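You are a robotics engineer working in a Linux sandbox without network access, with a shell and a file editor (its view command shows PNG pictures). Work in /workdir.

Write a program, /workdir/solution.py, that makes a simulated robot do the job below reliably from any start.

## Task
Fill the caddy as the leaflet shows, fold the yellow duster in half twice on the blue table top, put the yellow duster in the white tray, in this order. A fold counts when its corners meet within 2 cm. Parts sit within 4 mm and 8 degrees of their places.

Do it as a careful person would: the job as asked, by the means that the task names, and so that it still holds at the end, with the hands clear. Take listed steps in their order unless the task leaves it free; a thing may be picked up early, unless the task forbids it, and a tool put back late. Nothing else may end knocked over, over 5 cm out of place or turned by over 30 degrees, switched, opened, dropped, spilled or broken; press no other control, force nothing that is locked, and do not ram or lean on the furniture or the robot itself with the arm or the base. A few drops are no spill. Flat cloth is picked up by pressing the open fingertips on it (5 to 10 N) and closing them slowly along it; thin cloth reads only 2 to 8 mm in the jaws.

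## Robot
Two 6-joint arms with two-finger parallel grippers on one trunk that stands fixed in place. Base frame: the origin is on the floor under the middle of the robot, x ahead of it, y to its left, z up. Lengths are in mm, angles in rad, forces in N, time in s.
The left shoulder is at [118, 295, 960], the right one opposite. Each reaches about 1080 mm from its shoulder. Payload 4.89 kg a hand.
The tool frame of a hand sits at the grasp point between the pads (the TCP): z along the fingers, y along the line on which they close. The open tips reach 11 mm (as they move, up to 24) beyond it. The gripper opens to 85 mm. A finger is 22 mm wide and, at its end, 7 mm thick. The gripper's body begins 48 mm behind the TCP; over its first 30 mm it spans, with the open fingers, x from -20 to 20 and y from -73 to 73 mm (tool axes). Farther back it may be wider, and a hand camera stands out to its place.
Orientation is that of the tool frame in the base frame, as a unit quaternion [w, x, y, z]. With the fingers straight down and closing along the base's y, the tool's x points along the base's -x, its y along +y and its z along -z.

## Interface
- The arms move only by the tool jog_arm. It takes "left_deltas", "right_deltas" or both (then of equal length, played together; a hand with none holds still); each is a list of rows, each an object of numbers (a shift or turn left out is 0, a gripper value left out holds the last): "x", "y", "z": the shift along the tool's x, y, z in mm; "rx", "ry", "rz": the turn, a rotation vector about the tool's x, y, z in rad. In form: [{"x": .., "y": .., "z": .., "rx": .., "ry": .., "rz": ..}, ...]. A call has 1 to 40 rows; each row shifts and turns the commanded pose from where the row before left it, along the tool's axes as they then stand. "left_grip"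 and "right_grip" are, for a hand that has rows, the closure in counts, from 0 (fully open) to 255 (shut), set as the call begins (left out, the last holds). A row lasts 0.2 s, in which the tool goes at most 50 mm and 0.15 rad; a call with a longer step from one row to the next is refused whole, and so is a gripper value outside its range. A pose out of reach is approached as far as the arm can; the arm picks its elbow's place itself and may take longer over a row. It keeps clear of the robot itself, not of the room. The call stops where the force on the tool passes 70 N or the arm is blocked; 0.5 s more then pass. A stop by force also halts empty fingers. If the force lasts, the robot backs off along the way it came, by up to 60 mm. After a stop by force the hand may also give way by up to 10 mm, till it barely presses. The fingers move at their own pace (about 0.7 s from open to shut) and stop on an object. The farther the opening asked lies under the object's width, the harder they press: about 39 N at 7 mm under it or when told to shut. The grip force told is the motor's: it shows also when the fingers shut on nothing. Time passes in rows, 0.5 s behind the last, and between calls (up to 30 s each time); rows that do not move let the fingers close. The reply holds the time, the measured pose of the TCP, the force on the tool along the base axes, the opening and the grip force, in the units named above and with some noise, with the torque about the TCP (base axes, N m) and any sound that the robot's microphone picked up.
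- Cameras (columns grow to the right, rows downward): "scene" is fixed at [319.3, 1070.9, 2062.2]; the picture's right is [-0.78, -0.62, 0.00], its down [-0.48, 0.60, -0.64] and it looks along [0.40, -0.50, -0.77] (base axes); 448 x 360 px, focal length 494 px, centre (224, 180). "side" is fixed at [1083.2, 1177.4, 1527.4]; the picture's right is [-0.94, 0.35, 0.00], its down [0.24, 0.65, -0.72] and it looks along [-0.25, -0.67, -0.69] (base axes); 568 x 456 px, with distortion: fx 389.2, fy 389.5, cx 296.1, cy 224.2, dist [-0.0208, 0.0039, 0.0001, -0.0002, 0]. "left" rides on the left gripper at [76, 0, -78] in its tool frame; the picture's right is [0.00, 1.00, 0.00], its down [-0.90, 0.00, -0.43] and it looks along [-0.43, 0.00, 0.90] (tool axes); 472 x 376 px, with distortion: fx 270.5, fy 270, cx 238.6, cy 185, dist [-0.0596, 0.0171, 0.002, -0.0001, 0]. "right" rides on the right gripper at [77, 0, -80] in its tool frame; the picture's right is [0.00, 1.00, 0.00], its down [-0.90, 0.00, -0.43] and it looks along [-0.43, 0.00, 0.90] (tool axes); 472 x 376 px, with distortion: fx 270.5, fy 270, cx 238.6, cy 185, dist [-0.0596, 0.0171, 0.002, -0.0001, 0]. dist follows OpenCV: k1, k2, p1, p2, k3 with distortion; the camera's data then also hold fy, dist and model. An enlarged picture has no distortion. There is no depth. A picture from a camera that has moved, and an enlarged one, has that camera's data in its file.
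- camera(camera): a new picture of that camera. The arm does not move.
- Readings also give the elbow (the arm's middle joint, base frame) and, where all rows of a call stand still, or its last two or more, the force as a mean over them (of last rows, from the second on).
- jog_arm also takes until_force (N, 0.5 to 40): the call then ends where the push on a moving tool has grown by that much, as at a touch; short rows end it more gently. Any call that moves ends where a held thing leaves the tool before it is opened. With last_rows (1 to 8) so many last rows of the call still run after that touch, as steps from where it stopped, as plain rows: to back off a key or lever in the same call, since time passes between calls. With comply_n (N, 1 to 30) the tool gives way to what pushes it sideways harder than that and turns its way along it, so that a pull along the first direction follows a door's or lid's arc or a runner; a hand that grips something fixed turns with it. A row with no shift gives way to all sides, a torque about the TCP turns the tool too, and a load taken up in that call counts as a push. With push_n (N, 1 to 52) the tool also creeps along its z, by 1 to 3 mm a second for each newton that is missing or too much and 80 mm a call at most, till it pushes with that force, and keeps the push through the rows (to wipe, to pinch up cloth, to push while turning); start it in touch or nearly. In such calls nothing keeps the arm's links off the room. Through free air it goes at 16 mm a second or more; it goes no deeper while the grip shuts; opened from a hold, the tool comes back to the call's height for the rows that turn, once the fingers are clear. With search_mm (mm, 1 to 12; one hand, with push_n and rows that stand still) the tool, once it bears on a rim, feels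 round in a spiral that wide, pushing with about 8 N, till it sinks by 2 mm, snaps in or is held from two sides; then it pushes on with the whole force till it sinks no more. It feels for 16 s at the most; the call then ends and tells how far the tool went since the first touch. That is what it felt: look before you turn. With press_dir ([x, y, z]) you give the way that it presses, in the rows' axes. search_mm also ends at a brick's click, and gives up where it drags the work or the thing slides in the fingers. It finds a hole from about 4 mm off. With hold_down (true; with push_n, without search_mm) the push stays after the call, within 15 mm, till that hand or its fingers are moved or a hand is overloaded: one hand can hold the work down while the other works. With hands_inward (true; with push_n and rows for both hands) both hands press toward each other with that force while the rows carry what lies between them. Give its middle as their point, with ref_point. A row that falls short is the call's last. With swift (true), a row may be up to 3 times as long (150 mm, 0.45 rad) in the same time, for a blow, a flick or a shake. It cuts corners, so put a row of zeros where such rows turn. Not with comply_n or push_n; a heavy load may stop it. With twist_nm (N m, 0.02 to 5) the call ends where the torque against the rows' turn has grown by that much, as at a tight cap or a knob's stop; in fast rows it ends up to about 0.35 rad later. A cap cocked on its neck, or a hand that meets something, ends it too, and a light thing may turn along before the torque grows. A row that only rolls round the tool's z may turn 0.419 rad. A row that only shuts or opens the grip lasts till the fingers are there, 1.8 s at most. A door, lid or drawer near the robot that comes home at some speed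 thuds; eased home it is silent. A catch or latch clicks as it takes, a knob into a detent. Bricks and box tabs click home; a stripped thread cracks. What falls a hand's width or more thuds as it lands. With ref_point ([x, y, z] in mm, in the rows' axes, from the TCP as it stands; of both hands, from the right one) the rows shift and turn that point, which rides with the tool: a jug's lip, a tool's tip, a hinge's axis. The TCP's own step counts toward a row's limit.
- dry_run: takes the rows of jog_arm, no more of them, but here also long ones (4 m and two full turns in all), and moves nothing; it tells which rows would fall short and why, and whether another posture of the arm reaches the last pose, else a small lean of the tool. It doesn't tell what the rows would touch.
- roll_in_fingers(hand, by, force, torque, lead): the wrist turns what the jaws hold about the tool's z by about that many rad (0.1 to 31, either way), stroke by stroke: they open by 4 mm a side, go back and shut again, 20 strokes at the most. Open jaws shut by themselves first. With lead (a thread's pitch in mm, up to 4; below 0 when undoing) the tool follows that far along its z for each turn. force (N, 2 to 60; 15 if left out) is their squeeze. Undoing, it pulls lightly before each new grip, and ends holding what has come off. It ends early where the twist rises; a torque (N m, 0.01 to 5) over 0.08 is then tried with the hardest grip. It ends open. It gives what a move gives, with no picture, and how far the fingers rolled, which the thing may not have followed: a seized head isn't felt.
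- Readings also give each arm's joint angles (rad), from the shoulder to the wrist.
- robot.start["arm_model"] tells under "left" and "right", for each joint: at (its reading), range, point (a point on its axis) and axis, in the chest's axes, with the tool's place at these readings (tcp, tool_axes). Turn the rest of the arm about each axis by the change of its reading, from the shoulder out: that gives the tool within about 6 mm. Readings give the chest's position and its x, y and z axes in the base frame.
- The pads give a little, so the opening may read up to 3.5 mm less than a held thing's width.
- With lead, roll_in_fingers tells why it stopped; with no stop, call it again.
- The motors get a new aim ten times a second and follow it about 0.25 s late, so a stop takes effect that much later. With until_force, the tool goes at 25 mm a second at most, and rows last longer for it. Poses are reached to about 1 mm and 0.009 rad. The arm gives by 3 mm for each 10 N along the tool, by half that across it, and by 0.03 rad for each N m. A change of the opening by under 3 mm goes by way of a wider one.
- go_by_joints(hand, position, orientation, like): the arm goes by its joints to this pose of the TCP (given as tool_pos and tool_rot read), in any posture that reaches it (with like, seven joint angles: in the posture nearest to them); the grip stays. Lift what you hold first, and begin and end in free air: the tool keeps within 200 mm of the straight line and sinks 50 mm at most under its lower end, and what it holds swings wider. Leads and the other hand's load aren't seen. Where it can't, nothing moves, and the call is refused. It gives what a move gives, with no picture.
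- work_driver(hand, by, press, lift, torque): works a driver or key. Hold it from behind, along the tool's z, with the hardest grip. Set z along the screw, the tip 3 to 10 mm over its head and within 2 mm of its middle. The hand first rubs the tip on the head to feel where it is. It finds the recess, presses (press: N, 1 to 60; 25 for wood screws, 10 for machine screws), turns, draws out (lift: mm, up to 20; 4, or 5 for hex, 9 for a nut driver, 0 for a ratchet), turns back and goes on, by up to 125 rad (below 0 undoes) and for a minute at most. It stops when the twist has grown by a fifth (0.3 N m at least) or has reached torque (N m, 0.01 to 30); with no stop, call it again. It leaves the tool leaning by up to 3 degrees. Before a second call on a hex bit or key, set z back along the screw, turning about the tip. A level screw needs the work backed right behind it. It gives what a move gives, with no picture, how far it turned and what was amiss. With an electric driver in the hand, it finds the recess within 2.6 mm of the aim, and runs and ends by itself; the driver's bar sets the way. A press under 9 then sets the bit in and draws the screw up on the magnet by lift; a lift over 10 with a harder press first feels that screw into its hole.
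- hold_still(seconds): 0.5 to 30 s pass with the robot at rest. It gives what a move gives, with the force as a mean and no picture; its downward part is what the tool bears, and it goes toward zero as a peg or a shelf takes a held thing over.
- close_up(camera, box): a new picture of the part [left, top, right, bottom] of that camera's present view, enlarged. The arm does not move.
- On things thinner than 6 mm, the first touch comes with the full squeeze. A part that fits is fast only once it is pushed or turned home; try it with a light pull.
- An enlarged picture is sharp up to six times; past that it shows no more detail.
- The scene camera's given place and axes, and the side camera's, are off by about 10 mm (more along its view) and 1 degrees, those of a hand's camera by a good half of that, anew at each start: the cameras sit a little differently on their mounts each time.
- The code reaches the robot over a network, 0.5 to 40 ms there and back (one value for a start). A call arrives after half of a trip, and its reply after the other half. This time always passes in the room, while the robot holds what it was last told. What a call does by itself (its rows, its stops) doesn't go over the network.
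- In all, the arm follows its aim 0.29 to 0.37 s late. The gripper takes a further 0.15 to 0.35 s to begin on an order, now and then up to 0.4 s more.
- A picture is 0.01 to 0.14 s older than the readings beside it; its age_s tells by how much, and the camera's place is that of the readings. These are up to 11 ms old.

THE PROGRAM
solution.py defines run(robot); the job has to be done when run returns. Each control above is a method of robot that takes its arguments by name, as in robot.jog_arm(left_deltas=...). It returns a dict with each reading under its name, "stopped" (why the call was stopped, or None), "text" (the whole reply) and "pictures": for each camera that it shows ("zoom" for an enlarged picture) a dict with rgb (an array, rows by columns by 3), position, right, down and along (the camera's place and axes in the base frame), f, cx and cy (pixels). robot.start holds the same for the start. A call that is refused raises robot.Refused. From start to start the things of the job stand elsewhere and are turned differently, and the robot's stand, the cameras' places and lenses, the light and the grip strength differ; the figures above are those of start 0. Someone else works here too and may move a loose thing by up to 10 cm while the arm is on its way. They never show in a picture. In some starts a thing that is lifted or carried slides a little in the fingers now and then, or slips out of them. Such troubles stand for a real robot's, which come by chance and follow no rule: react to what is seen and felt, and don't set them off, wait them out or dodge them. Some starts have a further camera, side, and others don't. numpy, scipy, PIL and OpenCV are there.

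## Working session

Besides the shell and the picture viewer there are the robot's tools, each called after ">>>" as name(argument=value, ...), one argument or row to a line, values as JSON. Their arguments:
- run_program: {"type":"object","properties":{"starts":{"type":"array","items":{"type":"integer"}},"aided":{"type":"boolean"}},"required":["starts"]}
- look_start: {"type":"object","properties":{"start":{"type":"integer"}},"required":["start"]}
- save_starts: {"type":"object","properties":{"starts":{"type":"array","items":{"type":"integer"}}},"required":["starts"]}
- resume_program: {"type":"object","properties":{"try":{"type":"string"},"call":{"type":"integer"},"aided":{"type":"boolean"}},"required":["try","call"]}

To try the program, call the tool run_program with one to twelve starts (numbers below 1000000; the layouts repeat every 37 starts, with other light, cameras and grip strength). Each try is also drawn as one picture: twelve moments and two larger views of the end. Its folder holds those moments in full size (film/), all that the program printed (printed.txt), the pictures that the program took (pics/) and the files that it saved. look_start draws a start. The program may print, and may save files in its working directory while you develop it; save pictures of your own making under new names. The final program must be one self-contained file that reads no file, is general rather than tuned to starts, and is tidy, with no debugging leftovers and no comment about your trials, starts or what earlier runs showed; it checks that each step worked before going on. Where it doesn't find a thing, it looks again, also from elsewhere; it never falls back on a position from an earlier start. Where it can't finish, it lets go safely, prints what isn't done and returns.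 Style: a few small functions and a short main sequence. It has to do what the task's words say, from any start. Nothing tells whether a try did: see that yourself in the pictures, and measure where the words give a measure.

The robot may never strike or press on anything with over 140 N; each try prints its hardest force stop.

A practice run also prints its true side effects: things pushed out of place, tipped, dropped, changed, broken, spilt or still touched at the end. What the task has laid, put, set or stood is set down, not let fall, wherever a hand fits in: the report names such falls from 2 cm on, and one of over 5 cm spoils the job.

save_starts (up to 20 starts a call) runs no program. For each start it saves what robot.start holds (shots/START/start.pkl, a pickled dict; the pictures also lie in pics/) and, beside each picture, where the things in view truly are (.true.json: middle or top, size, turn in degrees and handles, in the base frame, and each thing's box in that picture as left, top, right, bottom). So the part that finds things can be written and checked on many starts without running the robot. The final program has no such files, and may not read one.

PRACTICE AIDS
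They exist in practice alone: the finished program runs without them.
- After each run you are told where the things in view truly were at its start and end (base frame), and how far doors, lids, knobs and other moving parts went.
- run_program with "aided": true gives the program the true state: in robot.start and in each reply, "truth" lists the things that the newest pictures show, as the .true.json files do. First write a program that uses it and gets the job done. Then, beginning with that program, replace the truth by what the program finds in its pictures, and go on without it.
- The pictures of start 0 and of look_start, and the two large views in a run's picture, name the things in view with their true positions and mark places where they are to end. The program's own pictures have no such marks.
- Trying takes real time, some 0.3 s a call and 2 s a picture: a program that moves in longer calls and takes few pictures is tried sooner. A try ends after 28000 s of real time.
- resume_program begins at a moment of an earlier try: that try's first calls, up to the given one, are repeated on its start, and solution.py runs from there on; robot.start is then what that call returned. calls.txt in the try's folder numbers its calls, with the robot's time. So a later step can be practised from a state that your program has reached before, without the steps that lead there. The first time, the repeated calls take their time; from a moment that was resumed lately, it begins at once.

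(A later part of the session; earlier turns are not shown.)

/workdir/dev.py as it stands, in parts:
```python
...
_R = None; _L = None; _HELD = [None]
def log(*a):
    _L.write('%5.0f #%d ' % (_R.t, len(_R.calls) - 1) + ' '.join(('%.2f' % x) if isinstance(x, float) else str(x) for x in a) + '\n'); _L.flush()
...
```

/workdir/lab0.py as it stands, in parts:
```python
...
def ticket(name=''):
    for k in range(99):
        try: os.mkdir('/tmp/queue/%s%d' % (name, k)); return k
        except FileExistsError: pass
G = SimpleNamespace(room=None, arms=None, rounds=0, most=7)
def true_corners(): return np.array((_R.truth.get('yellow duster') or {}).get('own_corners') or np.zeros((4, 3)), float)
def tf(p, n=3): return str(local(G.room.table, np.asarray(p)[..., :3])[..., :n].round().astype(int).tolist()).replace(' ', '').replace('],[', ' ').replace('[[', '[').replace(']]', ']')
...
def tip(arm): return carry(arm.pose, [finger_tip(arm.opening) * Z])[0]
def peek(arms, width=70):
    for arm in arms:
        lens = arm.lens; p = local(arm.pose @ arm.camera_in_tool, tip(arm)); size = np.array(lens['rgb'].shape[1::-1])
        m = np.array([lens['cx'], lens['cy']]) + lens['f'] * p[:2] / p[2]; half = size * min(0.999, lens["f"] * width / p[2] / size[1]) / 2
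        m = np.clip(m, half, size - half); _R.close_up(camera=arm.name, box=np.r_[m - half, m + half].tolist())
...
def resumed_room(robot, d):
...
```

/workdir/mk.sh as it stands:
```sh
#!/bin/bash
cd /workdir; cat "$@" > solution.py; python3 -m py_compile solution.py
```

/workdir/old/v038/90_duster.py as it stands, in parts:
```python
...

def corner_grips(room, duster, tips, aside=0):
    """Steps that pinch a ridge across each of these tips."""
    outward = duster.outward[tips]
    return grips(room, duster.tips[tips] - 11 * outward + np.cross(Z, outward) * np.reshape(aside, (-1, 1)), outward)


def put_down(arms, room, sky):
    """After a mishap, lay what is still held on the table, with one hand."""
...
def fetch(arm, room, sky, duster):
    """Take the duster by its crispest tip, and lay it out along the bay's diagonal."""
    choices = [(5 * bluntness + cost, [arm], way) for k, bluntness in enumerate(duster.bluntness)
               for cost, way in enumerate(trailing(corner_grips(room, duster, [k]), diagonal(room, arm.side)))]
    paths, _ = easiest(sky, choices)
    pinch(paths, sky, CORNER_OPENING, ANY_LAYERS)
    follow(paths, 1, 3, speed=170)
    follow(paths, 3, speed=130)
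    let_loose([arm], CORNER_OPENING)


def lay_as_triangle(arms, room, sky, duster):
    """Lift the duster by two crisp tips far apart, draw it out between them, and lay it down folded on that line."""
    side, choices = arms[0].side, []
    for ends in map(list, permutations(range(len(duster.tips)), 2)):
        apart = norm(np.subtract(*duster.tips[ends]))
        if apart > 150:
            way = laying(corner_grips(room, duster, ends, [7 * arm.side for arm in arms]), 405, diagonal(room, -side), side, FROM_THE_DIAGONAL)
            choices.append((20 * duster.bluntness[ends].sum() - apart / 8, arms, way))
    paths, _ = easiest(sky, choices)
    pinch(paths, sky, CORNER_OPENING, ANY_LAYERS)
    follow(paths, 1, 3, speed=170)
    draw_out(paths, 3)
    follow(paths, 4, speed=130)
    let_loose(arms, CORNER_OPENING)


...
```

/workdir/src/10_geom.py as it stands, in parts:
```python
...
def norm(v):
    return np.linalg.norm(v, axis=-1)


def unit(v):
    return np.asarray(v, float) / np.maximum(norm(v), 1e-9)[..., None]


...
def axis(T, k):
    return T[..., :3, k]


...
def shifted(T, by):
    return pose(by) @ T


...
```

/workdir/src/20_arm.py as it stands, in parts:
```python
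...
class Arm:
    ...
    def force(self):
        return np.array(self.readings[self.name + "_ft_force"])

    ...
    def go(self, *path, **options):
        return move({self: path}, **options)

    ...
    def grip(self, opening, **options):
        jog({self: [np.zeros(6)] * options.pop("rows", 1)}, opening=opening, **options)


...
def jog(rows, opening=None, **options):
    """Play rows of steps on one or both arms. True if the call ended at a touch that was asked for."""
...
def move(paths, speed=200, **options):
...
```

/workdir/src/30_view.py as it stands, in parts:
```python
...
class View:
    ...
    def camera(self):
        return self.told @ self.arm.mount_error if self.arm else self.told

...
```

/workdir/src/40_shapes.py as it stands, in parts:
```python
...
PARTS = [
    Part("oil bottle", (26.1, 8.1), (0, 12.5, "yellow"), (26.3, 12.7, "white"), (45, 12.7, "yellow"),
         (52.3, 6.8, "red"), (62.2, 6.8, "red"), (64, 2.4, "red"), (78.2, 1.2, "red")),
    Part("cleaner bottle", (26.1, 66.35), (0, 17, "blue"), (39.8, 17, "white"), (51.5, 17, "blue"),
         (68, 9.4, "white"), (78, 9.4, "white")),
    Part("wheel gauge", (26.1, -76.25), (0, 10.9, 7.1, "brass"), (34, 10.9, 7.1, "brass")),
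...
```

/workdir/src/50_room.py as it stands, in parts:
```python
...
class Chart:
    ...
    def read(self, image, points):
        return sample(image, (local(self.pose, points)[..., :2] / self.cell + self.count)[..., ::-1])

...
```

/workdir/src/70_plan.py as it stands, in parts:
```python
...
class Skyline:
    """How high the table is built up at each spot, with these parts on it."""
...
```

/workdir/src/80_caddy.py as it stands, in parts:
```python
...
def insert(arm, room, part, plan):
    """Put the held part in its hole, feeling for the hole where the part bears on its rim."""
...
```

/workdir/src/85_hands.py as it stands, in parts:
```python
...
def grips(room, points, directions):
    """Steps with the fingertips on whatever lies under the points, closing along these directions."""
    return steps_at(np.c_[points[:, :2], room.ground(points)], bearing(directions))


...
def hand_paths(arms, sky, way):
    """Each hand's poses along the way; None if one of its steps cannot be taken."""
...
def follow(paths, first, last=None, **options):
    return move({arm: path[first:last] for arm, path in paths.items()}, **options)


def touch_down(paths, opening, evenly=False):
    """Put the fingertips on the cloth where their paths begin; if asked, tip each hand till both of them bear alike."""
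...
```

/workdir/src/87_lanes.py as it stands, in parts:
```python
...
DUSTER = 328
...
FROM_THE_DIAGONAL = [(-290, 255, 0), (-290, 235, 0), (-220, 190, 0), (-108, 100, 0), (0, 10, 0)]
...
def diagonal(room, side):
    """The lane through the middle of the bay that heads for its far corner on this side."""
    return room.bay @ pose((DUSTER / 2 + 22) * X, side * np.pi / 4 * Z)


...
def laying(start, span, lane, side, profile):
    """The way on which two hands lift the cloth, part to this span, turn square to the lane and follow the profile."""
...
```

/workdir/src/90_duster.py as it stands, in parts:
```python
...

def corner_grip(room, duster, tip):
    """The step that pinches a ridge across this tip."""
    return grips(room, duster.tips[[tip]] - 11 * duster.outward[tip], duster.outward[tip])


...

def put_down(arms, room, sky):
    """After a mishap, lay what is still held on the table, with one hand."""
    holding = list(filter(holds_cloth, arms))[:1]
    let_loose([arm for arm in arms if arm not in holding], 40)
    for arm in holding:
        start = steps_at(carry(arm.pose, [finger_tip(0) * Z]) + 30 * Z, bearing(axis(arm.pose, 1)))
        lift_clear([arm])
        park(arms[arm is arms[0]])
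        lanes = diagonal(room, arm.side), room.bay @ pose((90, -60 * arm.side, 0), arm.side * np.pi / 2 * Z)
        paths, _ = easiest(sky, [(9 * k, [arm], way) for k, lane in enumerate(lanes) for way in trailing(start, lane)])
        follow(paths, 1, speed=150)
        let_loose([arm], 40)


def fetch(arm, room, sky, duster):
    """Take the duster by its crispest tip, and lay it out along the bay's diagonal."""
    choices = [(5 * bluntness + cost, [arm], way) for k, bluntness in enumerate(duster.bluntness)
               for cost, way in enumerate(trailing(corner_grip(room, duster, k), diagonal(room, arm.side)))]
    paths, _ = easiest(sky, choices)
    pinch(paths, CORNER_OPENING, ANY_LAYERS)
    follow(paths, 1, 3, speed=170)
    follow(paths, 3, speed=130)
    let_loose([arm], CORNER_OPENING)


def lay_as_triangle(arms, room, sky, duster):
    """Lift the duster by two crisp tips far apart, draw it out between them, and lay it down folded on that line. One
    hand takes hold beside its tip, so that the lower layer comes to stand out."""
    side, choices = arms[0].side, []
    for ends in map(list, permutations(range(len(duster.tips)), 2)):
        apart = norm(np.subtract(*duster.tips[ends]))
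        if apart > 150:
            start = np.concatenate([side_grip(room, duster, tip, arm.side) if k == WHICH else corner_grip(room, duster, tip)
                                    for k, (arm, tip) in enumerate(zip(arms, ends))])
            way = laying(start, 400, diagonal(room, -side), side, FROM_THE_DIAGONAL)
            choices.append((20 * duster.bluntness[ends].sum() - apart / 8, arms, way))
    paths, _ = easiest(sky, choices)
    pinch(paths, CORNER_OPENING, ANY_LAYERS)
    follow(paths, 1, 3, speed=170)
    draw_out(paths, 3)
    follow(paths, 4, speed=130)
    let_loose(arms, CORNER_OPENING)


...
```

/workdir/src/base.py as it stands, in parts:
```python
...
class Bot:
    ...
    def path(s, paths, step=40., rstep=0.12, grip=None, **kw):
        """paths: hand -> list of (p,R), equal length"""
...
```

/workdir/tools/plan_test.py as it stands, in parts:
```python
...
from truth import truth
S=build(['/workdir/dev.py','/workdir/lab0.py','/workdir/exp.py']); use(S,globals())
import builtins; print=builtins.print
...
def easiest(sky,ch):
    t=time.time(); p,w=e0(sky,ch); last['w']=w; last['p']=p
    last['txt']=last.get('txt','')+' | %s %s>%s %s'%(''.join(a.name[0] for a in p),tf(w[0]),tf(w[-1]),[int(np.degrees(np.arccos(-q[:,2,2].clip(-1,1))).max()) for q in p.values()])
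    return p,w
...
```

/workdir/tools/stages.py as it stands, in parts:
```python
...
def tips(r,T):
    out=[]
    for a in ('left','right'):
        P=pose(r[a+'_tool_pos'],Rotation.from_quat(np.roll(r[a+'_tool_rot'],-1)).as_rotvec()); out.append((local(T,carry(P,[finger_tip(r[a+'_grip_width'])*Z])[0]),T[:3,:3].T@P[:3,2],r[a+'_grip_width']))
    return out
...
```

```bash
cd /workdir; cat tools/pics.py tools/calls.py; ls runs/038_start34 runs/038_start34/pics | tail -40
```

```text
"""pics.py cols scale start:call ... : pictures of the given calls of the newest try at each start"""
import sys; sys.path.insert(0,'/workdir/tools')
from replay import *
F=[];L=[];C={}
for a in sys.argv[3:]:
    n,c=a.split(':'); d=trydir(int(n)) if '_' not in n else '/workdir/runs/'+n.replace('_','_start')
    R=C.setdefault(d,None) or records(d); C[d]=R
    lo,hi=(list(map(int,c.split('-')))*2)[:2]
    ks=[k for k in range(lo,min(hi+1,len(R))) if R[k][2].get('pictures')] or [max(k for k in range(lo+1) if R[k][2].get('pictures'))]
    for k in ks:
        for p in R[k][2]['pictures'].values(): F.append(p['file']); L.append(f'{n}:{k}')
mosaic(F,int(sys.argv[1]),'/workdir/view/a.png',float(sys.argv[2]),L)
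"""calls.py start a b : readings of calls a..b in the table frame"""
import sys; sys.path.insert(0,'/workdir/tools')
from cases import *
from data import *
S=build(); use(S,globals()); np.set_printoptions(suppress=True,precision=1,linewidth=220)
def table_of(R):
    for n,k,r in R:
        for t in r.get('truth') or []:
            if t['name']=='blue table top': return facing_away(pose(t['top'],np.radians(t['yaw']+90)*Z))
if __name__=='__main__':
  n=sys.argv[1]; d=trydir(int(n)) if '_' not in n else '/workdir/runs/'+n.replace('_','_start')
  R=records(d); T=table_of(R)
  for k in range(int(sys.argv[2]),int(sys.argv[3])+1):
    name,kw,r=R[k]
    if 'left_tool_pos' not in r or name in('camera','close_up'): continue
    s=''
    for a in ('left','right'):
        if a+'_deltas' in kw or name!='jog_arm':
            P=pose(r[a+'_tool_pos'],Rotation.from_quat(np.roll(r[a+'_tool_rot'],-1)).as_rotvec()); w=r[a+'_grip_width']
            s+=' %s tip%s w%.1f g%.0f F%s'%(a[0],local(T,carry(P,[finger_tip(w)*Z])[0]),w,r[a+'_gripper_force'],np.array(r[a+'_ft_force']))
    print(k,'%.1f'%r['time_s'],{q.replace('_deltas',''):v for q,v in kw.items() if q!='press_dir'},s,(r.get('stopped') or '')[:25])
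203_left.json
203_left.png
206_left.json
206_left.png
209_left.json
209_left.png
217_left.json
217_left.png
220_zoom.json
220_zoom.png
232_left.json
232_left.png
234_left.json
234_left.png
237_left.json
237_left.png
245_left.json
245_left.png
248_zoom.json
248_zoom.png
251_left.json
251_left.png
271_left.json
271_left.png
274_zoom.json
274_zoom.png
277_left.json
277_left.png
287_left.json
287_left.png
291_left.json
291_left.png
293_left.json
293_left.png
300_left.json
300_left.png
303_zoom.json
303_zoom.png
306_left.json
306_left.png
```

```bash
cd /workdir; python3 tools/pics.py 3 1.0 038_34:213 038_34:250 038_34:253 038_34:255 038_34:266 038_22:238 041_7:270 038_6:202 038_6:243; grep -a SEE runs/038_start34/log.txt | cut -c1-120 | tail -4;  grep -a SEE runs/041_start7/log.txt | cut -c1-120 | tail -6
```

```text
  379 #187 SEE 0.49 [165. 337.] rag 7  [-261,125,11 -263,126,1 -259,-211,2 -271,-201,1] GAPS 10 15 
  432 #213 SEE 0.25 [166. 168.] rag 7  F2 [-263,-118,14 -266,-119,4 -265,-113,2 -254,-119,4] SPREAD 13 
  471 #237 SEE 0.25 [166. 168.] rag 8  F2 [-261,-115,10 -259,-111,3 -259,-107,3 -253,-117,3] SPREAD 11 
  518 #265 SEE 0.27 [174. 176.] rag 10  [-158,-534,11 -153,-531,5 -153,-526,5 -140,-534,6] SPREAD 18 
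  384 #190 SEE 0.49 [163. 337.] rag 6  [-274,142,0 -279,-194,0 -279,-197,2 -272,136,11] GAPS 3 12 
  422 #217 SEE 0.50 [164. 337.] rag 3  F1 [-274,141,0 -277,-195,0 -278,-198,2 -273,135,11] GAPS 3 12 
  474 #241 SEE 0.26 [171. 179.] rag 16  [-296,20,0 -298,23,1 -284,42,0 -280,37,0] SPREAD 25 
  516 #268 SEE 0.26 [170. 179.] rag 15  [-296,19,0 -297,22,1 -284,36,3 -280,35,0] SPREAD 22 
  542 #288 SEE 0.25 [170. 179.] rag 29  [-339,-119,-27 -342,-119,-27 -348,-100,-25 -324,-95,-38] SPREAD 31 
  578 #311 SEE 0.35 [167. 307.] rag 97  [-35,-339,23 -29,-336,24 -36,-307,10 -304,-424,18] GAPS 6 33 
```

View /workdir/view/a.png

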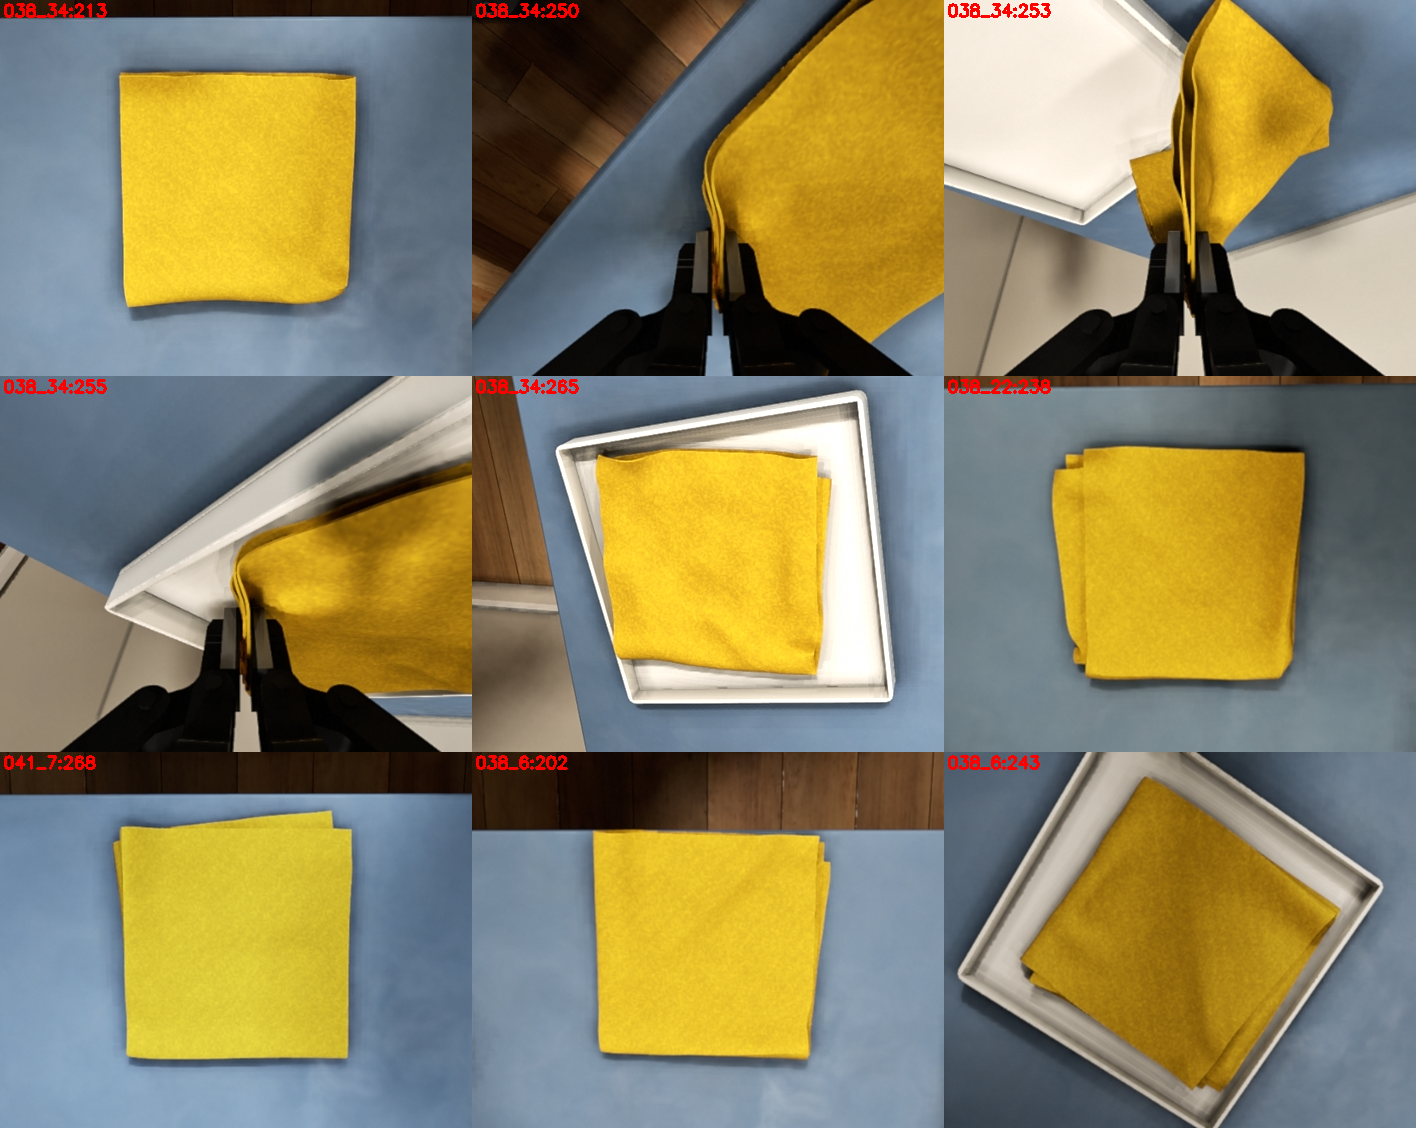

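```bash
cd /workdir
cat tools/ed.py; python3 - <<'EOF'
import sys; sys.path.insert(0,'/workdir/tools')
s=open('/workdir/src/90_duster.py').read()
a=s.index('def corner_grip('); b=s.index('def put_down(')
s=s[:a]+'''def corner_grips(room, duster, tips, aside=0):
    """Steps that pinch a ridge across each of these tips."""
    outward = duster.outward[tips]
    return grips(room, duster.tips[tips] - 11 * outward + np.cross(Z, outward) * np.reshape(aside, (-1, 1)), outward)


'''+s[b:]
s=s.replace('corner_grip(room, duster, k), diagonal','corner_grips(room, duster, [k]), diagonal')
a=s.index('    """Lift the duster by two crisp tips'); b=s.index('            choices.append((20 * duster.bluntness')
s=s[:a]+'''    """Lift the duster by two crisp tips far apart, draw it out between them, and lay it down folded on that line."""
    side, choices = arms[0].side, []
    for ends in map(list, permutations(range(len(duster.tips)), 2)):
        apart = norm(np.subtract(*duster.tips[ends]))
        if apart > 150:
            start = corner_grips(room, duster, ends, [7 * arm.side for arm in arms])
            way = laying(start, 405, diagonal(room, -side), side, FROM_THE_DIAGONAL)
'''+s[b:]
open('/workdir/src/90_duster.py','w').write(s)
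EOF
cat > exp.py <<'EOF'

_MOST = 2
def look_at_truth(arm): _R.camera(camera=arm.name); return true_corners()
def strip_way(arms, room, sky, C, insets=(23, 23), tilt=0.5, z=12):
    """C: true corners, bottom pair first (0,1), top pair (2,3); 0 goes with 3"""
    e = unit((C[0] + C[3] - C[1] - C[2]) * (1, 1, 0)); inward = np.cross(Z, e); inward *= np.sign(inward @ axis(room.bay, 0))
    a = C.mean(axis=0); b = a + 165 * inward
    start = grips(room, np.array([b - insets[1] * inward, a + insets[0] * inward]), e)
    way = laying(start, 165 * 1.02 - sum(insets), room.bay, arms[0].side, [(-55, DUSTER / 2 + 25, 0), (-55, 50, 0), (10, 36, tilt / 2), (165, z, tilt)])
    return easiest(sky, [(0, arms, way)])[0], e
def _run(robot):
    arms, room = resumed_room(robot, '041_start7'); arm = arms[0]; sky = Skyline(room, PARTS)
    k = ticket(); C = look_at_truth(arm)
    opening, push, steps, inset, stagger = [(70, 7, (58, 46, 34, 20, 0), 23, 0), (70, 20, (0,), 23, 0), (70, 3, (0,), 23, 0), (85, 12, (0,), 23, 0), (70, 7, (0,), 23, 1), (70, 7, (0,), 23, 0)][k]
    log('variant', k, opening, push, steps, inset, stagger)
    paths, e = strip_way(arms, room, sky, C, (inset, 23))
    def lag(tag):
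        D = (look_at_truth(arm) - C) @ e * (-1, 1, 1, -1)
        log(' ', tag, 'B in %.0f %.0f A in %.0f %.0f LAG %.1f' % (*D, (D[2:].sum() - D[:2].sum()) / 2), *['w%.1f F%.0f' % (a.opening, a.force[2]) for a in arms])
    touch_down(paths, opening, True); lag('down')
    for again in range(2):
        jog({a: [np.zeros(6)] * 5 for a in arms}, push_n=push)
        if stagger and not again:
            arms[0].grip(0, rows=6, push_n=push); lag('closed side'); arms[0].go(shifted(arms[0].pose, 8 * Z), speed=50); arms[1].grip(0, rows=6, push_n=push); lag('both')
        else:
            for s in steps:
                jog({a: [np.zeros(6)] * (6 if len(steps) == 1 else 3) for a in arms}, opening=s, push_n=push); lag('to %d' % s)
        peek(arms[1:], 60)
        if again: break
        steps = (0,)
        jog({a: [np.zeros(6)] * 8 for a in arms}, opening=opening, push_n=push); lag('reopened')
    move({a: [shifted(a.pose, 12 * Z)] for a in arms}, speed=60, opening=0); lag('lifted')
EOF
./mk.sh src/[0-9]*.py dev.py lab0.py exp.py; rm -rf /tmp/queue; mkdir /tmp/queue; tail -3 runs/041_start7/calls.txt; sed -n 215,220p runs/041_start7/calls.txt
```

```text
def sub(f,a,b,n=1):
    f='/workdir/'+f; s=open(f).read(); assert a in s,(f,a); open(f,'w').write(s.replace(a,b) if n==0 else s.replace(a,b,n))
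def between(f,a,b,new):
    f='/workdir/'+f; s=open(f).read(); i=s.index(a); j=s.index(b,i+1) if b else len(s); open(f,'w').write(s[:i]+new+s[j:])
312 580.0 s jog_arm
313 581.0 s hold_still
314 581.0 s camera
215 421.2 s jog_arm
216 422.2 s hold_still
217 422.2 s close_up
218 423.7 s dry_run
219 428.4 s jog_arm
220 429.5 s jog_arm
```

>>> resume_program(
  try="041_start7",
  call=217,
  aided=true,
)

```text
start 7: the program ran to its end; ended at 466 s after 28 calls; force stops 0; side effects: duster is still touched; picture: runs/042_start7/film.png
truly, at the start (base frame, mm): cleaner bottle middle [730.0, 492.0, 788.0], turned -90.0 degrees; oil bottle middle [720.0, 360.0, 788.0], turned -25.0 degrees; graphite tube middle [730.0, 425.0, 794.0], turned -90.0 degrees; wheel gauge middle [587.0, 400.0, 751.0], turned 139.0 degrees; grease pot middle [815.0, 203.0, 757.0], turned 7.0 degrees; abrasive block middle [730.0, 200.0, 756.0], turned -85.0 degrees; wheel brush middle [661.0, 404.0, 767.0], turned -16.0 degrees; yellow duster middle [723.0, 95.0, 758.0], its own corners [[765.0, 120.0, 741.0], [810.0, 53.0, 763.0], [641.0, 91.0, 741.0], [654.0, 184.0, 741.0]], 23% lying open; blue table top top [880.0, 150.0, 740.0], turned -90.0 degrees; white tray inside top [770.0, -251.0, 744.0], turned -94.0 degrees; small parts board middle [765.0, 420.0, 744.0], turned -90.0 degrees; white tray middle [770.0, -251.0, 751.0], turned -94.0 degrees; track care caddy middle [848.0, 420.0, 760.0], turned -90.0 degrees
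truly, at the end (base frame, mm): cleaner bottle middle [730.0, 492.0, 788.0], turned -90.0 degrees; oil bottle middle [720.0, 360.0, 788.0], turned -25.0 degrees; graphite tube middle [730.0, 425.0, 794.0], turned -90.0 degrees; wheel gauge middle [587.0, 400.0, 751.0], turned 139.0 degrees; grease pot middle [619.0, 588.0, 757.0], turned 7.0 degrees; abrasive block middle [671.0, 588.0, 756.0], turned -85.0 degrees; wheel brush middle [661.0, 404.0, 767.0], turned -16.0 degrees; yellow duster middle [686.0, 122.0, 746.0], its own corners [[617.0, 268.0, 741.0], [615.0, -20.0, 741.0], [616.0, -23.0, 742.0], [613.0, 256.0, 753.0]], 41% lying open; blue table top top [880.0, 150.0, 740.0], turned -90.0 degrees; white tray inside top [770.0, -251.0, 744.0], turned -94.0 degrees; green t-shirt middle [1049.0, 120.0, 775.0], its own corners (two of the hem, then the upper outer ends) [[968.0, 125.0, 742.0], [1044.0, 143.0, 741.0], [1065.0, 22.0, 741.0], [988.0, 193.0, 743.0]], the middle of its top edge [1141.0, 67.0, 742.0], 18% lying open; small parts board middle [765.0, 420.0, 744.0], turned -90.0 degrees; track care caddy middle [848.0, 420.0, 760.0], turned -90.0 degrees; white tray middle [770.0, -251.0, 751.0], turned -94.0 degrees
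```

```bash
cd /workdir; d=$(ls -d runs/* | tail -1); echo $d; cat $d/log.txt | cut -c1-200
```

```text
runs/042_start7
  422 #1 variant 0 70 7 (58, 46, 34, 20, 0) 23 0
  422 #2  way strip_way lr [-134,-31 -253,-29] [-145,25 -145,-97] lean [[22, 35], [14, 32]]
  436 #8   down B in -0 -0 A in 0 -0 LAG 0.0 w71.3 F9 w70.9 F8
  440 #11   to 58 B in 5 7 A in 7 5 LAG 0.0 w58.7 F8 w58.4 F8
  442 #13   to 46 B in 10 12 A in 12 11 LAG 0.5 w45.5 F10 w46.7 F8
  444 #15   to 34 B in 17 18 A in 18 17 LAG 0.0 w32.4 F6 w34.5 F8
  446 #17   to 20 B in 24 27 A in 27 24 LAG 0.0 w20.4 F8 w20.5 F6
  452 #19   to 0 B in 23 29 A in 30 26 LAG 2.0 w7.6 F8 w4.9 F7
  456 #22   reopened B in -0 4 A in 5 3 LAG 2.0 w71.0 F8 w70.9 F7
  465 #25   to 0 B in 24 27 A in 27 29 LAG 2.5 w7.1 F9 w4.9 F7
  466 #28   lifted B in 21 27 A in 27 27 LAG 3.0 w4.3 F-0 w4.8 F0
  466 #28 end, cpu 2.65
```

>>> resume_program(
  try="041_start7",
  call=217,
  aided=true,
)

```text
start 7: the program ran to its end; ended at 461 s after 20 calls; force stops 0; side effects: duster is still touched; picture: runs/043_start7/film.png
truly, at the start (base frame, mm): cleaner bottle middle [730.0, 492.0, 788.0], turned -90.0 degrees; oil bottle middle [720.0, 360.0, 788.0], turned -25.0 degrees; graphite tube middle [730.0, 425.0, 794.0], turned -90.0 degrees; wheel gauge middle [587.0, 400.0, 751.0], turned 139.0 degrees; grease pot middle [815.0, 203.0, 757.0], turned 7.0 degrees; abrasive block middle [730.0, 200.0, 756.0], turned -85.0 degrees; wheel brush middle [661.0, 404.0, 767.0], turned -16.0 degrees; yellow duster middle [723.0, 95.0, 758.0], its own corners [[765.0, 120.0, 741.0], [810.0, 53.0, 763.0], [641.0, 91.0, 741.0], [654.0, 184.0, 741.0]], 23% lying open; blue table top top [880.0, 150.0, 740.0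], turned -90.0 degrees; white tray inside top [770.0, -251.0, 744.0], turned -94.0 degrees; small parts board middle [765.0, 420.0, 744.0], turned -90.0 degrees; white tray middle [770.0, -251.0, 751.0], turned -94.0 degrees; track care caddy middle [848.0, 420.0, 760.0], turned -90.0 degrees
truly, at the end (base frame, mm): cleaner bottle middle [730.0, 492.0, 788.0], turned -90.0 degrees; oil bottle middle [720.0, 360.0, 788.0], turned -25.0 degrees; graphite tube middle [730.0, 425.0, 794.0], turned -90.0 degrees; wheel gauge middle [587.0, 400.0, 751.0], turned 139.0 degrees; grease pot middle [619.0, 588.0, 757.0], turned 7.0 degrees; abrasive block middle [671.0, 588.0, 756.0], turned -85.0 degrees; wheel brush middle [661.0, 404.0, 767.0], turned -16.0 degrees; yellow duster middle [682.0, 119.0, 745.0], its own corners [[605.0, 259.0, 741.0], [603.0, -16.0, 741.0], [603.0, -18.0, 743.0], [605.0, 251.0, 752.0]], 41% lying open; blue table top top [880.0, 150.0, 740.0], turned -90.0 degrees; white tray inside top [770.0, -251.0, 744.0], turned -94.0 degrees; small parts board middle [765.0, 420.0, 744.0], turned -90.0 degrees; green t-shirt middle [1049.0, 120.0, 775.0], its own corners (two of the hem, then the upper outer ends) [[968.0, 125.0, 742.0], [1044.0, 143.0, 741.0], [1065.0, 22.0, 741.0], [988.0, 193.0, 743.0]], the middle of its top edge [1141.0, 67.0, 742.0], 18% lying open; track care caddy middle [848.0, 420.0, 760.0], turned -90.0 degrees; white tray middle [770.0, -251.0, 751.0], turned -94.0 degrees
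```

```bash
cd /workdir; d=$(ls -d runs/* | tail -1); echo $d; cat $d/log.txt | cut -c1-200; mkdir /tmp/queue/2 /tmp/queue/3 /tmp/queue/4
```

```text
runs/043_start7
  422 #1 variant 1 70 20 (0,) 23 0
  422 #2  way strip_way lr [-134,-31 -253,-29] [-145,25 -145,-97] lean [[22, 35], [14, 32]]
  436 #8   down B in -0 -0 A in 0 -0 LAG 0.0 w70.8 F8 w70.6 F7
  445 #11   to 0 B in 32 39 A in 39 34 LAG 1.0 w87.2 F14 w50.4 F21
  452 #14   reopened B in 23 26 A in 26 25 LAG 1.0 w88.1 F21 w76.3 F8
  460 #17   to 0 B in 29 32 A in 32 31 LAG 1.0 w88.1 F20 w87.8 F21
  461 #20   lifted B in 30 31 A in 32 32 LAG 1.5 w84.5 F8 w84.4 F6
  461 #20 end, cpu 2.40
```

>>> resume_program(
  try="041_start7",
  call=217,
  aided=true,
)

```text
start 7: the program ran to its end; ended at 453 s after 20 calls; force stops 0; side effects: duster is still touched; picture: runs/044_start7/film.png
truly, at the start (base frame, mm): cleaner bottle middle [730.0, 492.0, 788.0], turned -90.0 degrees; oil bottle middle [720.0, 360.0, 788.0], turned -25.0 degrees; graphite tube middle [730.0, 425.0, 794.0], turned -90.0 degrees; wheel gauge middle [587.0, 400.0, 751.0], turned 139.0 degrees; grease pot middle [815.0, 203.0, 757.0], turned 7.0 degrees; abrasive block middle [730.0, 200.0, 756.0], turned -85.0 degrees; wheel brush middle [661.0, 404.0, 767.0], turned -16.0 degrees; yellow duster middle [723.0, 95.0, 758.0], its own corners [[765.0, 120.0, 741.0], [810.0, 53.0, 763.0], [641.0, 91.0, 741.0], [654.0, 184.0, 741.0]], 23% lying open; blue table top top [880.0, 150.0, 740.0], turned -90.0 degrees; white tray inside top [770.0, -251.0, 744.0], turned -94.0 degrees; small parts board middle [765.0, 420.0, 744.0], turned -90.0 degrees; white tray middle [770.0, -251.0, 751.0], turned -94.0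 degrees; track care caddy middle [848.0, 420.0, 760.0], turned -90.0 degrees
truly, at the end (base frame, mm): cleaner bottle middle [730.0, 492.0, 788.0], turned -90.0 degrees; oil bottle middle [720.0, 360.0, 788.0], turned -25.0 degrees; graphite tube middle [730.0, 425.0, 794.0], turned -90.0 degrees; wheel gauge middle [587.0, 400.0, 751.0], turned 139.0 degrees; grease pot middle [619.0, 588.0, 757.0], turned 7.0 degrees; abrasive block middle [671.0, 588.0, 756.0], turned -85.0 degrees; wheel brush middle [661.0, 404.0, 767.0], turned -16.0 degrees; yellow duster middle [684.0, 119.0, 747.0], its own corners [[604.0, 253.0, 741.0], [616.0, -17.0, 741.0], [617.0, -20.0, 743.0], [601.0, 238.0, 753.0]], 39% lying open; blue table top top [880.0, 150.0, 740.0], turned -90.0 degrees; white tray inside top [770.0, -251.0, 744.0], turned -94.0 degrees; green t-shirt middle [1049.0, 120.0, 775.0], its own corners (two of the hem, then the upper outer ends) [[968.0, 125.0, 742.0], [1044.0, 143.0, 741.0], [1065.0, 22.0, 741.0], [988.0, 193.0, 743.0]], the middle of its top edge [1141.0, 67.0, 742.0], 18% lying open; small parts board middle [765.0, 420.0, 744.0], turned -90.0 degrees; track care caddy middle [848.0, 420.0, 760.0], turned -90.0 degrees; white tray middle [770.0, -251.0, 751.0], turned -94.0 degrees
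```

```bash
cd /workdir; d=$(ls -d runs/* | tail -1); echo $d; cat $d/log.txt | cut -c1-200; python3 tools/calls.py 041_7 219 228 | cut -c1-250
```

```text
runs/044_start7
  422 #1 variant 5 70 7 (0,) 23 0
  422 #2  way strip_way lr [-134,-31 -253,-29] [-145,25 -145,-97] lean [[22, 35], [14, 32]]
  436 #8   down B in -0 0 A in 0 -0 LAG 0.0 w70.8 F8 w70.8 F8
  442 #11   to 0 B in 29 31 A in 31 30 LAG 0.5 w6.8 F7 w3.8 F7
  445 #14   reopened B in 8 3 A in 3 8 LAG 0.0 w70.7 F8 w71.1 F7
  451 #17   to 0 B in 33 30 A in 30 39 LAG 3.0 w4.1 F7 w5.5 F7
  453 #20   lifted B in 36 30 A in 30 45 LAG 4.5 w4.1 F-0 w4.5 F1
  453 #20 end, cpu 2.30
219 428.4 {'left': 20, 'right': 20, 'left_grip': 45, 'right_grip': 45}  l tip[-258.9  -30.8   41.3] w69.9 g0 F[0.8 0.  0.5] r tip[-136.4  -33.2   40. ] w70.1 g0 F[-0.4 -0.3  0.3] 
220 429.5 {'left': 2, 'right': 2}  l tip[-257.8  -30.8   41.8] w69.9 g0 F[-0.1  0.  -0.2] r tip[-137.4  -29.6   36.2] w70.1 g0 F[ 0.   0.5 -0.9] 
221 431.9 {'left': 9, 'until_force': 4}  l tip[-256.4  -31.1    9.2] w70.2 g1 F[-0.2  0.1  1.2] stopped in row 9 (left ha
222 434.3 {'right': 8, 'until_force': 4}  r tip[-136.4  -30.4    2.9] w70.1 g0 F[-0.9  0.1  1.8] stopped in row 8 (right h
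223 435.8 {'left': 4, 'right': 4, 'push_n': 8}  l tip[-254.2  -31.3    8.9] w70.4 g2 F[-2.5 -0.4  6.7] r tip[-136.4  -30.4    2.5] w70.4 g2 F[0.7 0.8 6.4] 
224 442.5 {'left': 6, 'right': 6, 'left_grip': 255, 'right_grip': 255, 'push_n': 7}  l tip[-251.1  -31.     8.4] w4.3 g9 F[ 2.5 -1.2  9.5] r tip[-136.2  -29.5    4.1] w3.1 g32 F[0.2 0.1 7.9] 
225 443.8 {'left': 3, 'right': 3, 'left_grip': 255, 'right_grip': 255}  l tip[-252.1  -31.4   15.4] w4.3 g9 F[-0.2 -0.3 -0.3] r tip[-137.7  -30.1   10.8] w3.1 g33 F[ 0.1 -0.2 -0.1] 
226 449.3 {'left': 24, 'right': 24}  l tip[-364.2   20.8  192.8] w4.3 g8 F[ 0.9 -5.3  0. ] r tip[-365.4  -96.8  195.2] w3.1 g33 F[-0.1  3.5 -1.3] 
228 451.4 {'left': 7, 'right': 7}  l tip[-366.7   20.9   52.9] w4.3 g8 F[ 0.2 -3.9  0.7] r tip[-364.1  -96.8   55.1] w3.1 g33 F[-0.2  3.4 -0.8] 
```

```bash
cd /workdir
python3 - <<'EOF'
s=open('/workdir/exp.py').read()
a=s.index('def _run(')
s=s[:a]+'''def offsets(tag, arms, order, hang=False):
    C = look_at_truth(arms[0]); P = np.array([tip(a) for a in arms]); f = axis(G.room.bay, 0); v = np.cross(Z, f); M = P.mean(axis=0)
    fm = lambda x: ','.join('%d' % round(y) for y in x[order] - x.mean())
    lat = (C - M) @ v
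    log(' ', tag, 'long', fm(-C[:, 2] if hang else -C @ f), 'out', fm(np.sign(lat.mean()) * lat), 'z', fm(C @ f) if hang else (C[order, 2] - 740).round().astype(int), 'S%d' % norm(C[:, None] - C).max(),
        'span %d' % norm(P[0] - P[1]), 'T %.1f' % ((arms[1].force - arms[0].force) @ unit(P[0] - P[1]) / 2), *['w%.1f/%d' % (a.opening, a.readings[a.name + '_gripper_force']) for a in arms], 'tilt', *['%d' % np.degrees(np.arcsin(-axis(a.pose, 2) @ f)) for a in arms])
def _run(robot):
    arms, room = resumed_room(robot, '041_start7'); arm = arms[0]; sky = Skyline(room, PARTS)
    k = ticket(); C = look_at_truth(arm)
    paths, e = strip_way(arms, room, sky, C, (23, 23))
    def lag(tag):
        D = (look_at_truth(arm) - C) @ e * (-1, 1, 1, -1)
        log(' ', tag, 'B in %.0f %.0f A in %.0f %.0f LAG %.1f' % (*D, (D[2:].sum() - D[:2].sum()) / 2), *['w%.1f F%.0f' % (a.opening, a.force[2]) for a in arms], tf([tip(a) for a in arms]))
    touch_down(paths, 70, True); lag('down')
    jog({a: [np.zeros(6)] * 6 for a in arms}, opening=0, push_n=7); lag('shut')
    move({a: [shifted(a.pose, 12 * Z)] for a in arms}, speed=60, opening=0); lag('lifted')
    span0 = norm(tip(arms[0]) - tip(arms[1])); start = grips(room, np.array([tip(a) for a in arms]), e)
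    n = np.cross(unit(start[0, :3] - start[1, :3]), Z); under = (C - start[:, :3].mean(axis=0)) @ n > 0; top = np.arange(4) > 1
    order = [np.flatnonzero(q)[0] for q in (top & under, ~top & under, ~top & ~under, top & ~under)]
    for j, (more, tilt, z) in enumerate([(-6, 0.3, 12), (-6, 0, 5), (-6, 0.5, 6), (0, 0.3, 6), (6, 0.3, 6), (10, 0.3, 6)]):
        way = laying(start, span0 + more, room.bay, arms[0].side, [(-55, DUSTER / 2 + 25, 0), (-55, 50, 0), (10, 36, tilt / 2), (165, z, tilt)])
        paths = hand_paths(arms, sky, way); log('cycle', more, tilt, z)
        if j == 0: follow(paths, 1, 2, speed=130); lag('lift 60')
        follow(paths, 2 if j == 0 else 5, 6, speed=130); offsets('hang', arms, order, True)
        follow(paths, 6, 7, speed=130); follow(paths, 7, speed=80); offsets('laid', arms, order)
        if j < 5: move({a: [shifted(p[5], 140 * axis(room.bay, 0))] for a, p in paths.items()}, speed=150)
'''
open('/workdir/exp.py','w').write(s)
EOF
./mk.sh src/[0-9]*.py dev.py lab0.py exp.py
```

```text
(no output)
```

>>> resume_program(
  try="041_start7",
  call=217,
  aided=true,
)

```text
start 7: the program ran to its end; ended at 516 s after 50 calls; force stops 0; side effects: duster is still touched; picture: runs/045_start7/film.png
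truly, at the start (base frame, mm): cleaner bottle middle [730.0, 492.0, 788.0], turned -90.0 degrees; oil bottle middle [720.0, 360.0, 788.0], turned -25.0 degrees; graphite tube middle [730.0, 425.0, 794.0], turned -90.0 degrees; wheel gauge middle [587.0, 400.0, 751.0], turned 139.0 degrees; grease pot middle [815.0, 203.0, 757.0], turned 7.0 degrees; abrasive block middle [730.0, 200.0, 756.0], turned -85.0 degrees; wheel brush middle [661.0, 404.0, 767.0], turned -16.0 degrees; yellow duster middle [723.0, 95.0, 758.0], its own corners [[765.0, 120.0, 741.0], [810.0, 53.0, 763.0], [641.0, 91.0, 741.0], [654.0, 184.0, 741.0]], 23% lying open; blue table top top [880.0, 150.0, 740.0], turned -90.0 degrees; white tray inside top [770.0, -251.0, 744.0], turned -94.0 degrees; small parts board middle [765.0, 420.0, 744.0], turned -90.0 degrees; white tray middle [770.0, -251.0, 751.0], turned -94.0 degrees; track care caddy middle [848.0, 420.0, 760.0], turned -90.0 degrees
truly, at the end (base frame, mm): cleaner bottle middle [730.0, 492.0, 788.0], turned -90.0 degrees; oil bottle middle [720.0, 360.0, 788.0], turned -25.0 degrees; graphite tube middle [730.0, 425.0, 794.0], turned -90.0 degrees; wheel gauge middle [587.0, 400.0, 751.0], turned 139.0 degrees; grease pot middle [619.0, 588.0, 757.0], turned 7.0 degrees; abrasive block middle [671.0, 588.0, 756.0], turned -85.0 degrees; wheel brush middle [661.0, 404.0, 767.0], turned -16.0 degrees; yellow duster middle [674.0, 103.0, 746.0], its own corners [[583.0, 20.0, 741.0], [605.0, 28.0, 742.0], [605.0, 26.0, 741.0], [600.0, 14.0, 756.0]], 26% lying open; blue table top top [880.0, 150.0, 740.0], turned -90.0 degrees; white tray inside top [770.0, -251.0, 744.0], turned -94.0 degrees; small parts board middle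 [765.0, 420.0, 744.0], turned -90.0 degrees; track care caddy middle [848.0, 420.0, 760.0], turned -90.0 degrees; white tray middle [770.0, -251.0, 751.0], turned -94.0 degrees; green t-shirt middle [1049.0, 120.0, 775.0], its own corners (two of the hem, then the upper outer ends) [[968.0, 125.0, 742.0], [1044.0, 143.0, 741.0], [1065.0, 22.0, 741.0], [988.0, 193.0, 743.0]], the middle of its top edge [1141.0, 67.0, 742.0], 18% lying open; caddy leaflet middle [1032.0, 498.0, 873.0], turned -91.0 degrees
```

```bash
cd /workdir; d=$(ls -d runs/* | tail -1); echo $d; cat $d/log.txt | cut -c1-200
```

```text
runs/045_start7
  422 #2  way strip_way lr [-134,-31 -253,-29] [-145,25 -145,-97] lean [[22, 35], [14, 32]]
  438 #9   down B in -0 -0 A in 0 -0 LAG 0.0 w71.2 F8 w71.0 F7 [-130,-30,5 -254,-29,5]
  442 #11   shut B in 23 29 A in 30 26 LAG 2.0 w6.7 F8 w3.4 F8 [-131,-30,5 -253,-29,5]
  444 #13   lifted B in 23 29 A in 30 27 LAG 2.5 w6.4 F0 w3.4 F-1 [-131,-30,14 -254,-29,13]
  444 #13 cycle -6 0.30 12
  446 #15   lift 60 B in 43 54 A in 55 50 LAG 4.0 w6.4 F-0 w3.4 F-0 [-131,-31,64 -253,-28,63]
  450 #17   hang long -1,-3,11,-7 out -17,-5,8,14 z 7,1,8,-16 S38 span 117 T 0.3 w3.7/33 w3.4/32 tilt -6 7
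  456 #20   laid long -7,-7,16,-3 out -8,-5,5,9 z [ 1  2  1 15] S26 span 116 T 0.0 w3.7/32 w3.9/33 tilt 6 21
  459 #21 cycle -6 0 5
  462 #23   hang long 2,-2,11,-10 out -17,-7,6,17 z 10,3,13,-25 S50 span 115 T 0.1 w3.7/32 w3.7/32 tilt -6 7
  468 #26   laid long -7,-7,16,-2 out -8,-6,5,9 z [ 1  2  1 16] S25 span 120 T 0.4 w3.7/33 w4.4/33 tilt -6 7
  471 #27 cycle -6 0.50 6
  474 #29   hang long 2,-2,12,-10 out -16,-6,6,17 z 10,4,13,-27 S50 span 116 T 0.0 w3.7/32 w3.7/32 tilt -6 7
  480 #32   laid long -5,-5,15,-5 out -8,-7,5,9 z [ 1  2  1 15] S24 span 116 T -0.2 w3.7/32 w4.1/33 tilt 34 21
  482 #33 cycle 0 0.30 6
  486 #35   hang long -2,-2,10,-6 out -10,-7,5,12 z 8,2,9,-19 S35 span 124 T 2.5 w3.7/32 w3.5/33 tilt 0 0
  492 #38   laid long -5,-6,15,-3 out -6,-6,4,9 z [ 1  2  1 16] S23 span 124 T 1.7 w3.7/33 w3.9/33 tilt 15 16
  494 #39 cycle 6 0.30 6
  498 #41   hang long -1,-1,10,-7 out -9,-8,5,12 z 9,3,9,-21 S37 span 126 T 5.2 w3.7/32 w3.4/32 tilt 0 0
  504 #44   laid long -7,-6,15,-3 out -4,-6,2,9 z [ 1  2  1 16] S24 span 128 T 8.3 w3.7/32 w3.8/32 tilt 15 16
  506 #45 cycle 10 0.30 6
  510 #47   hang long -2,-1,9,-7 out -9,-10,6,12 z 10,4,7,-21 S36 span 129 T 11.3 w3.7/33 w3.6/32 tilt 0 0
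  516 #50   laid long -7,-7,15,-2 out -4,-6,2,8 z [ 1  2  1 16] S23 span 132 T 15.9 w3.7/32 w4.0/32 tilt 16 16
  516 #50 end, cpu 10.42
```

```bash
cd /workdir; python3 tools/pics.py 4 0.8 042_7:13-26 044_7:12 044_7:18
```

```text
(no output)
```

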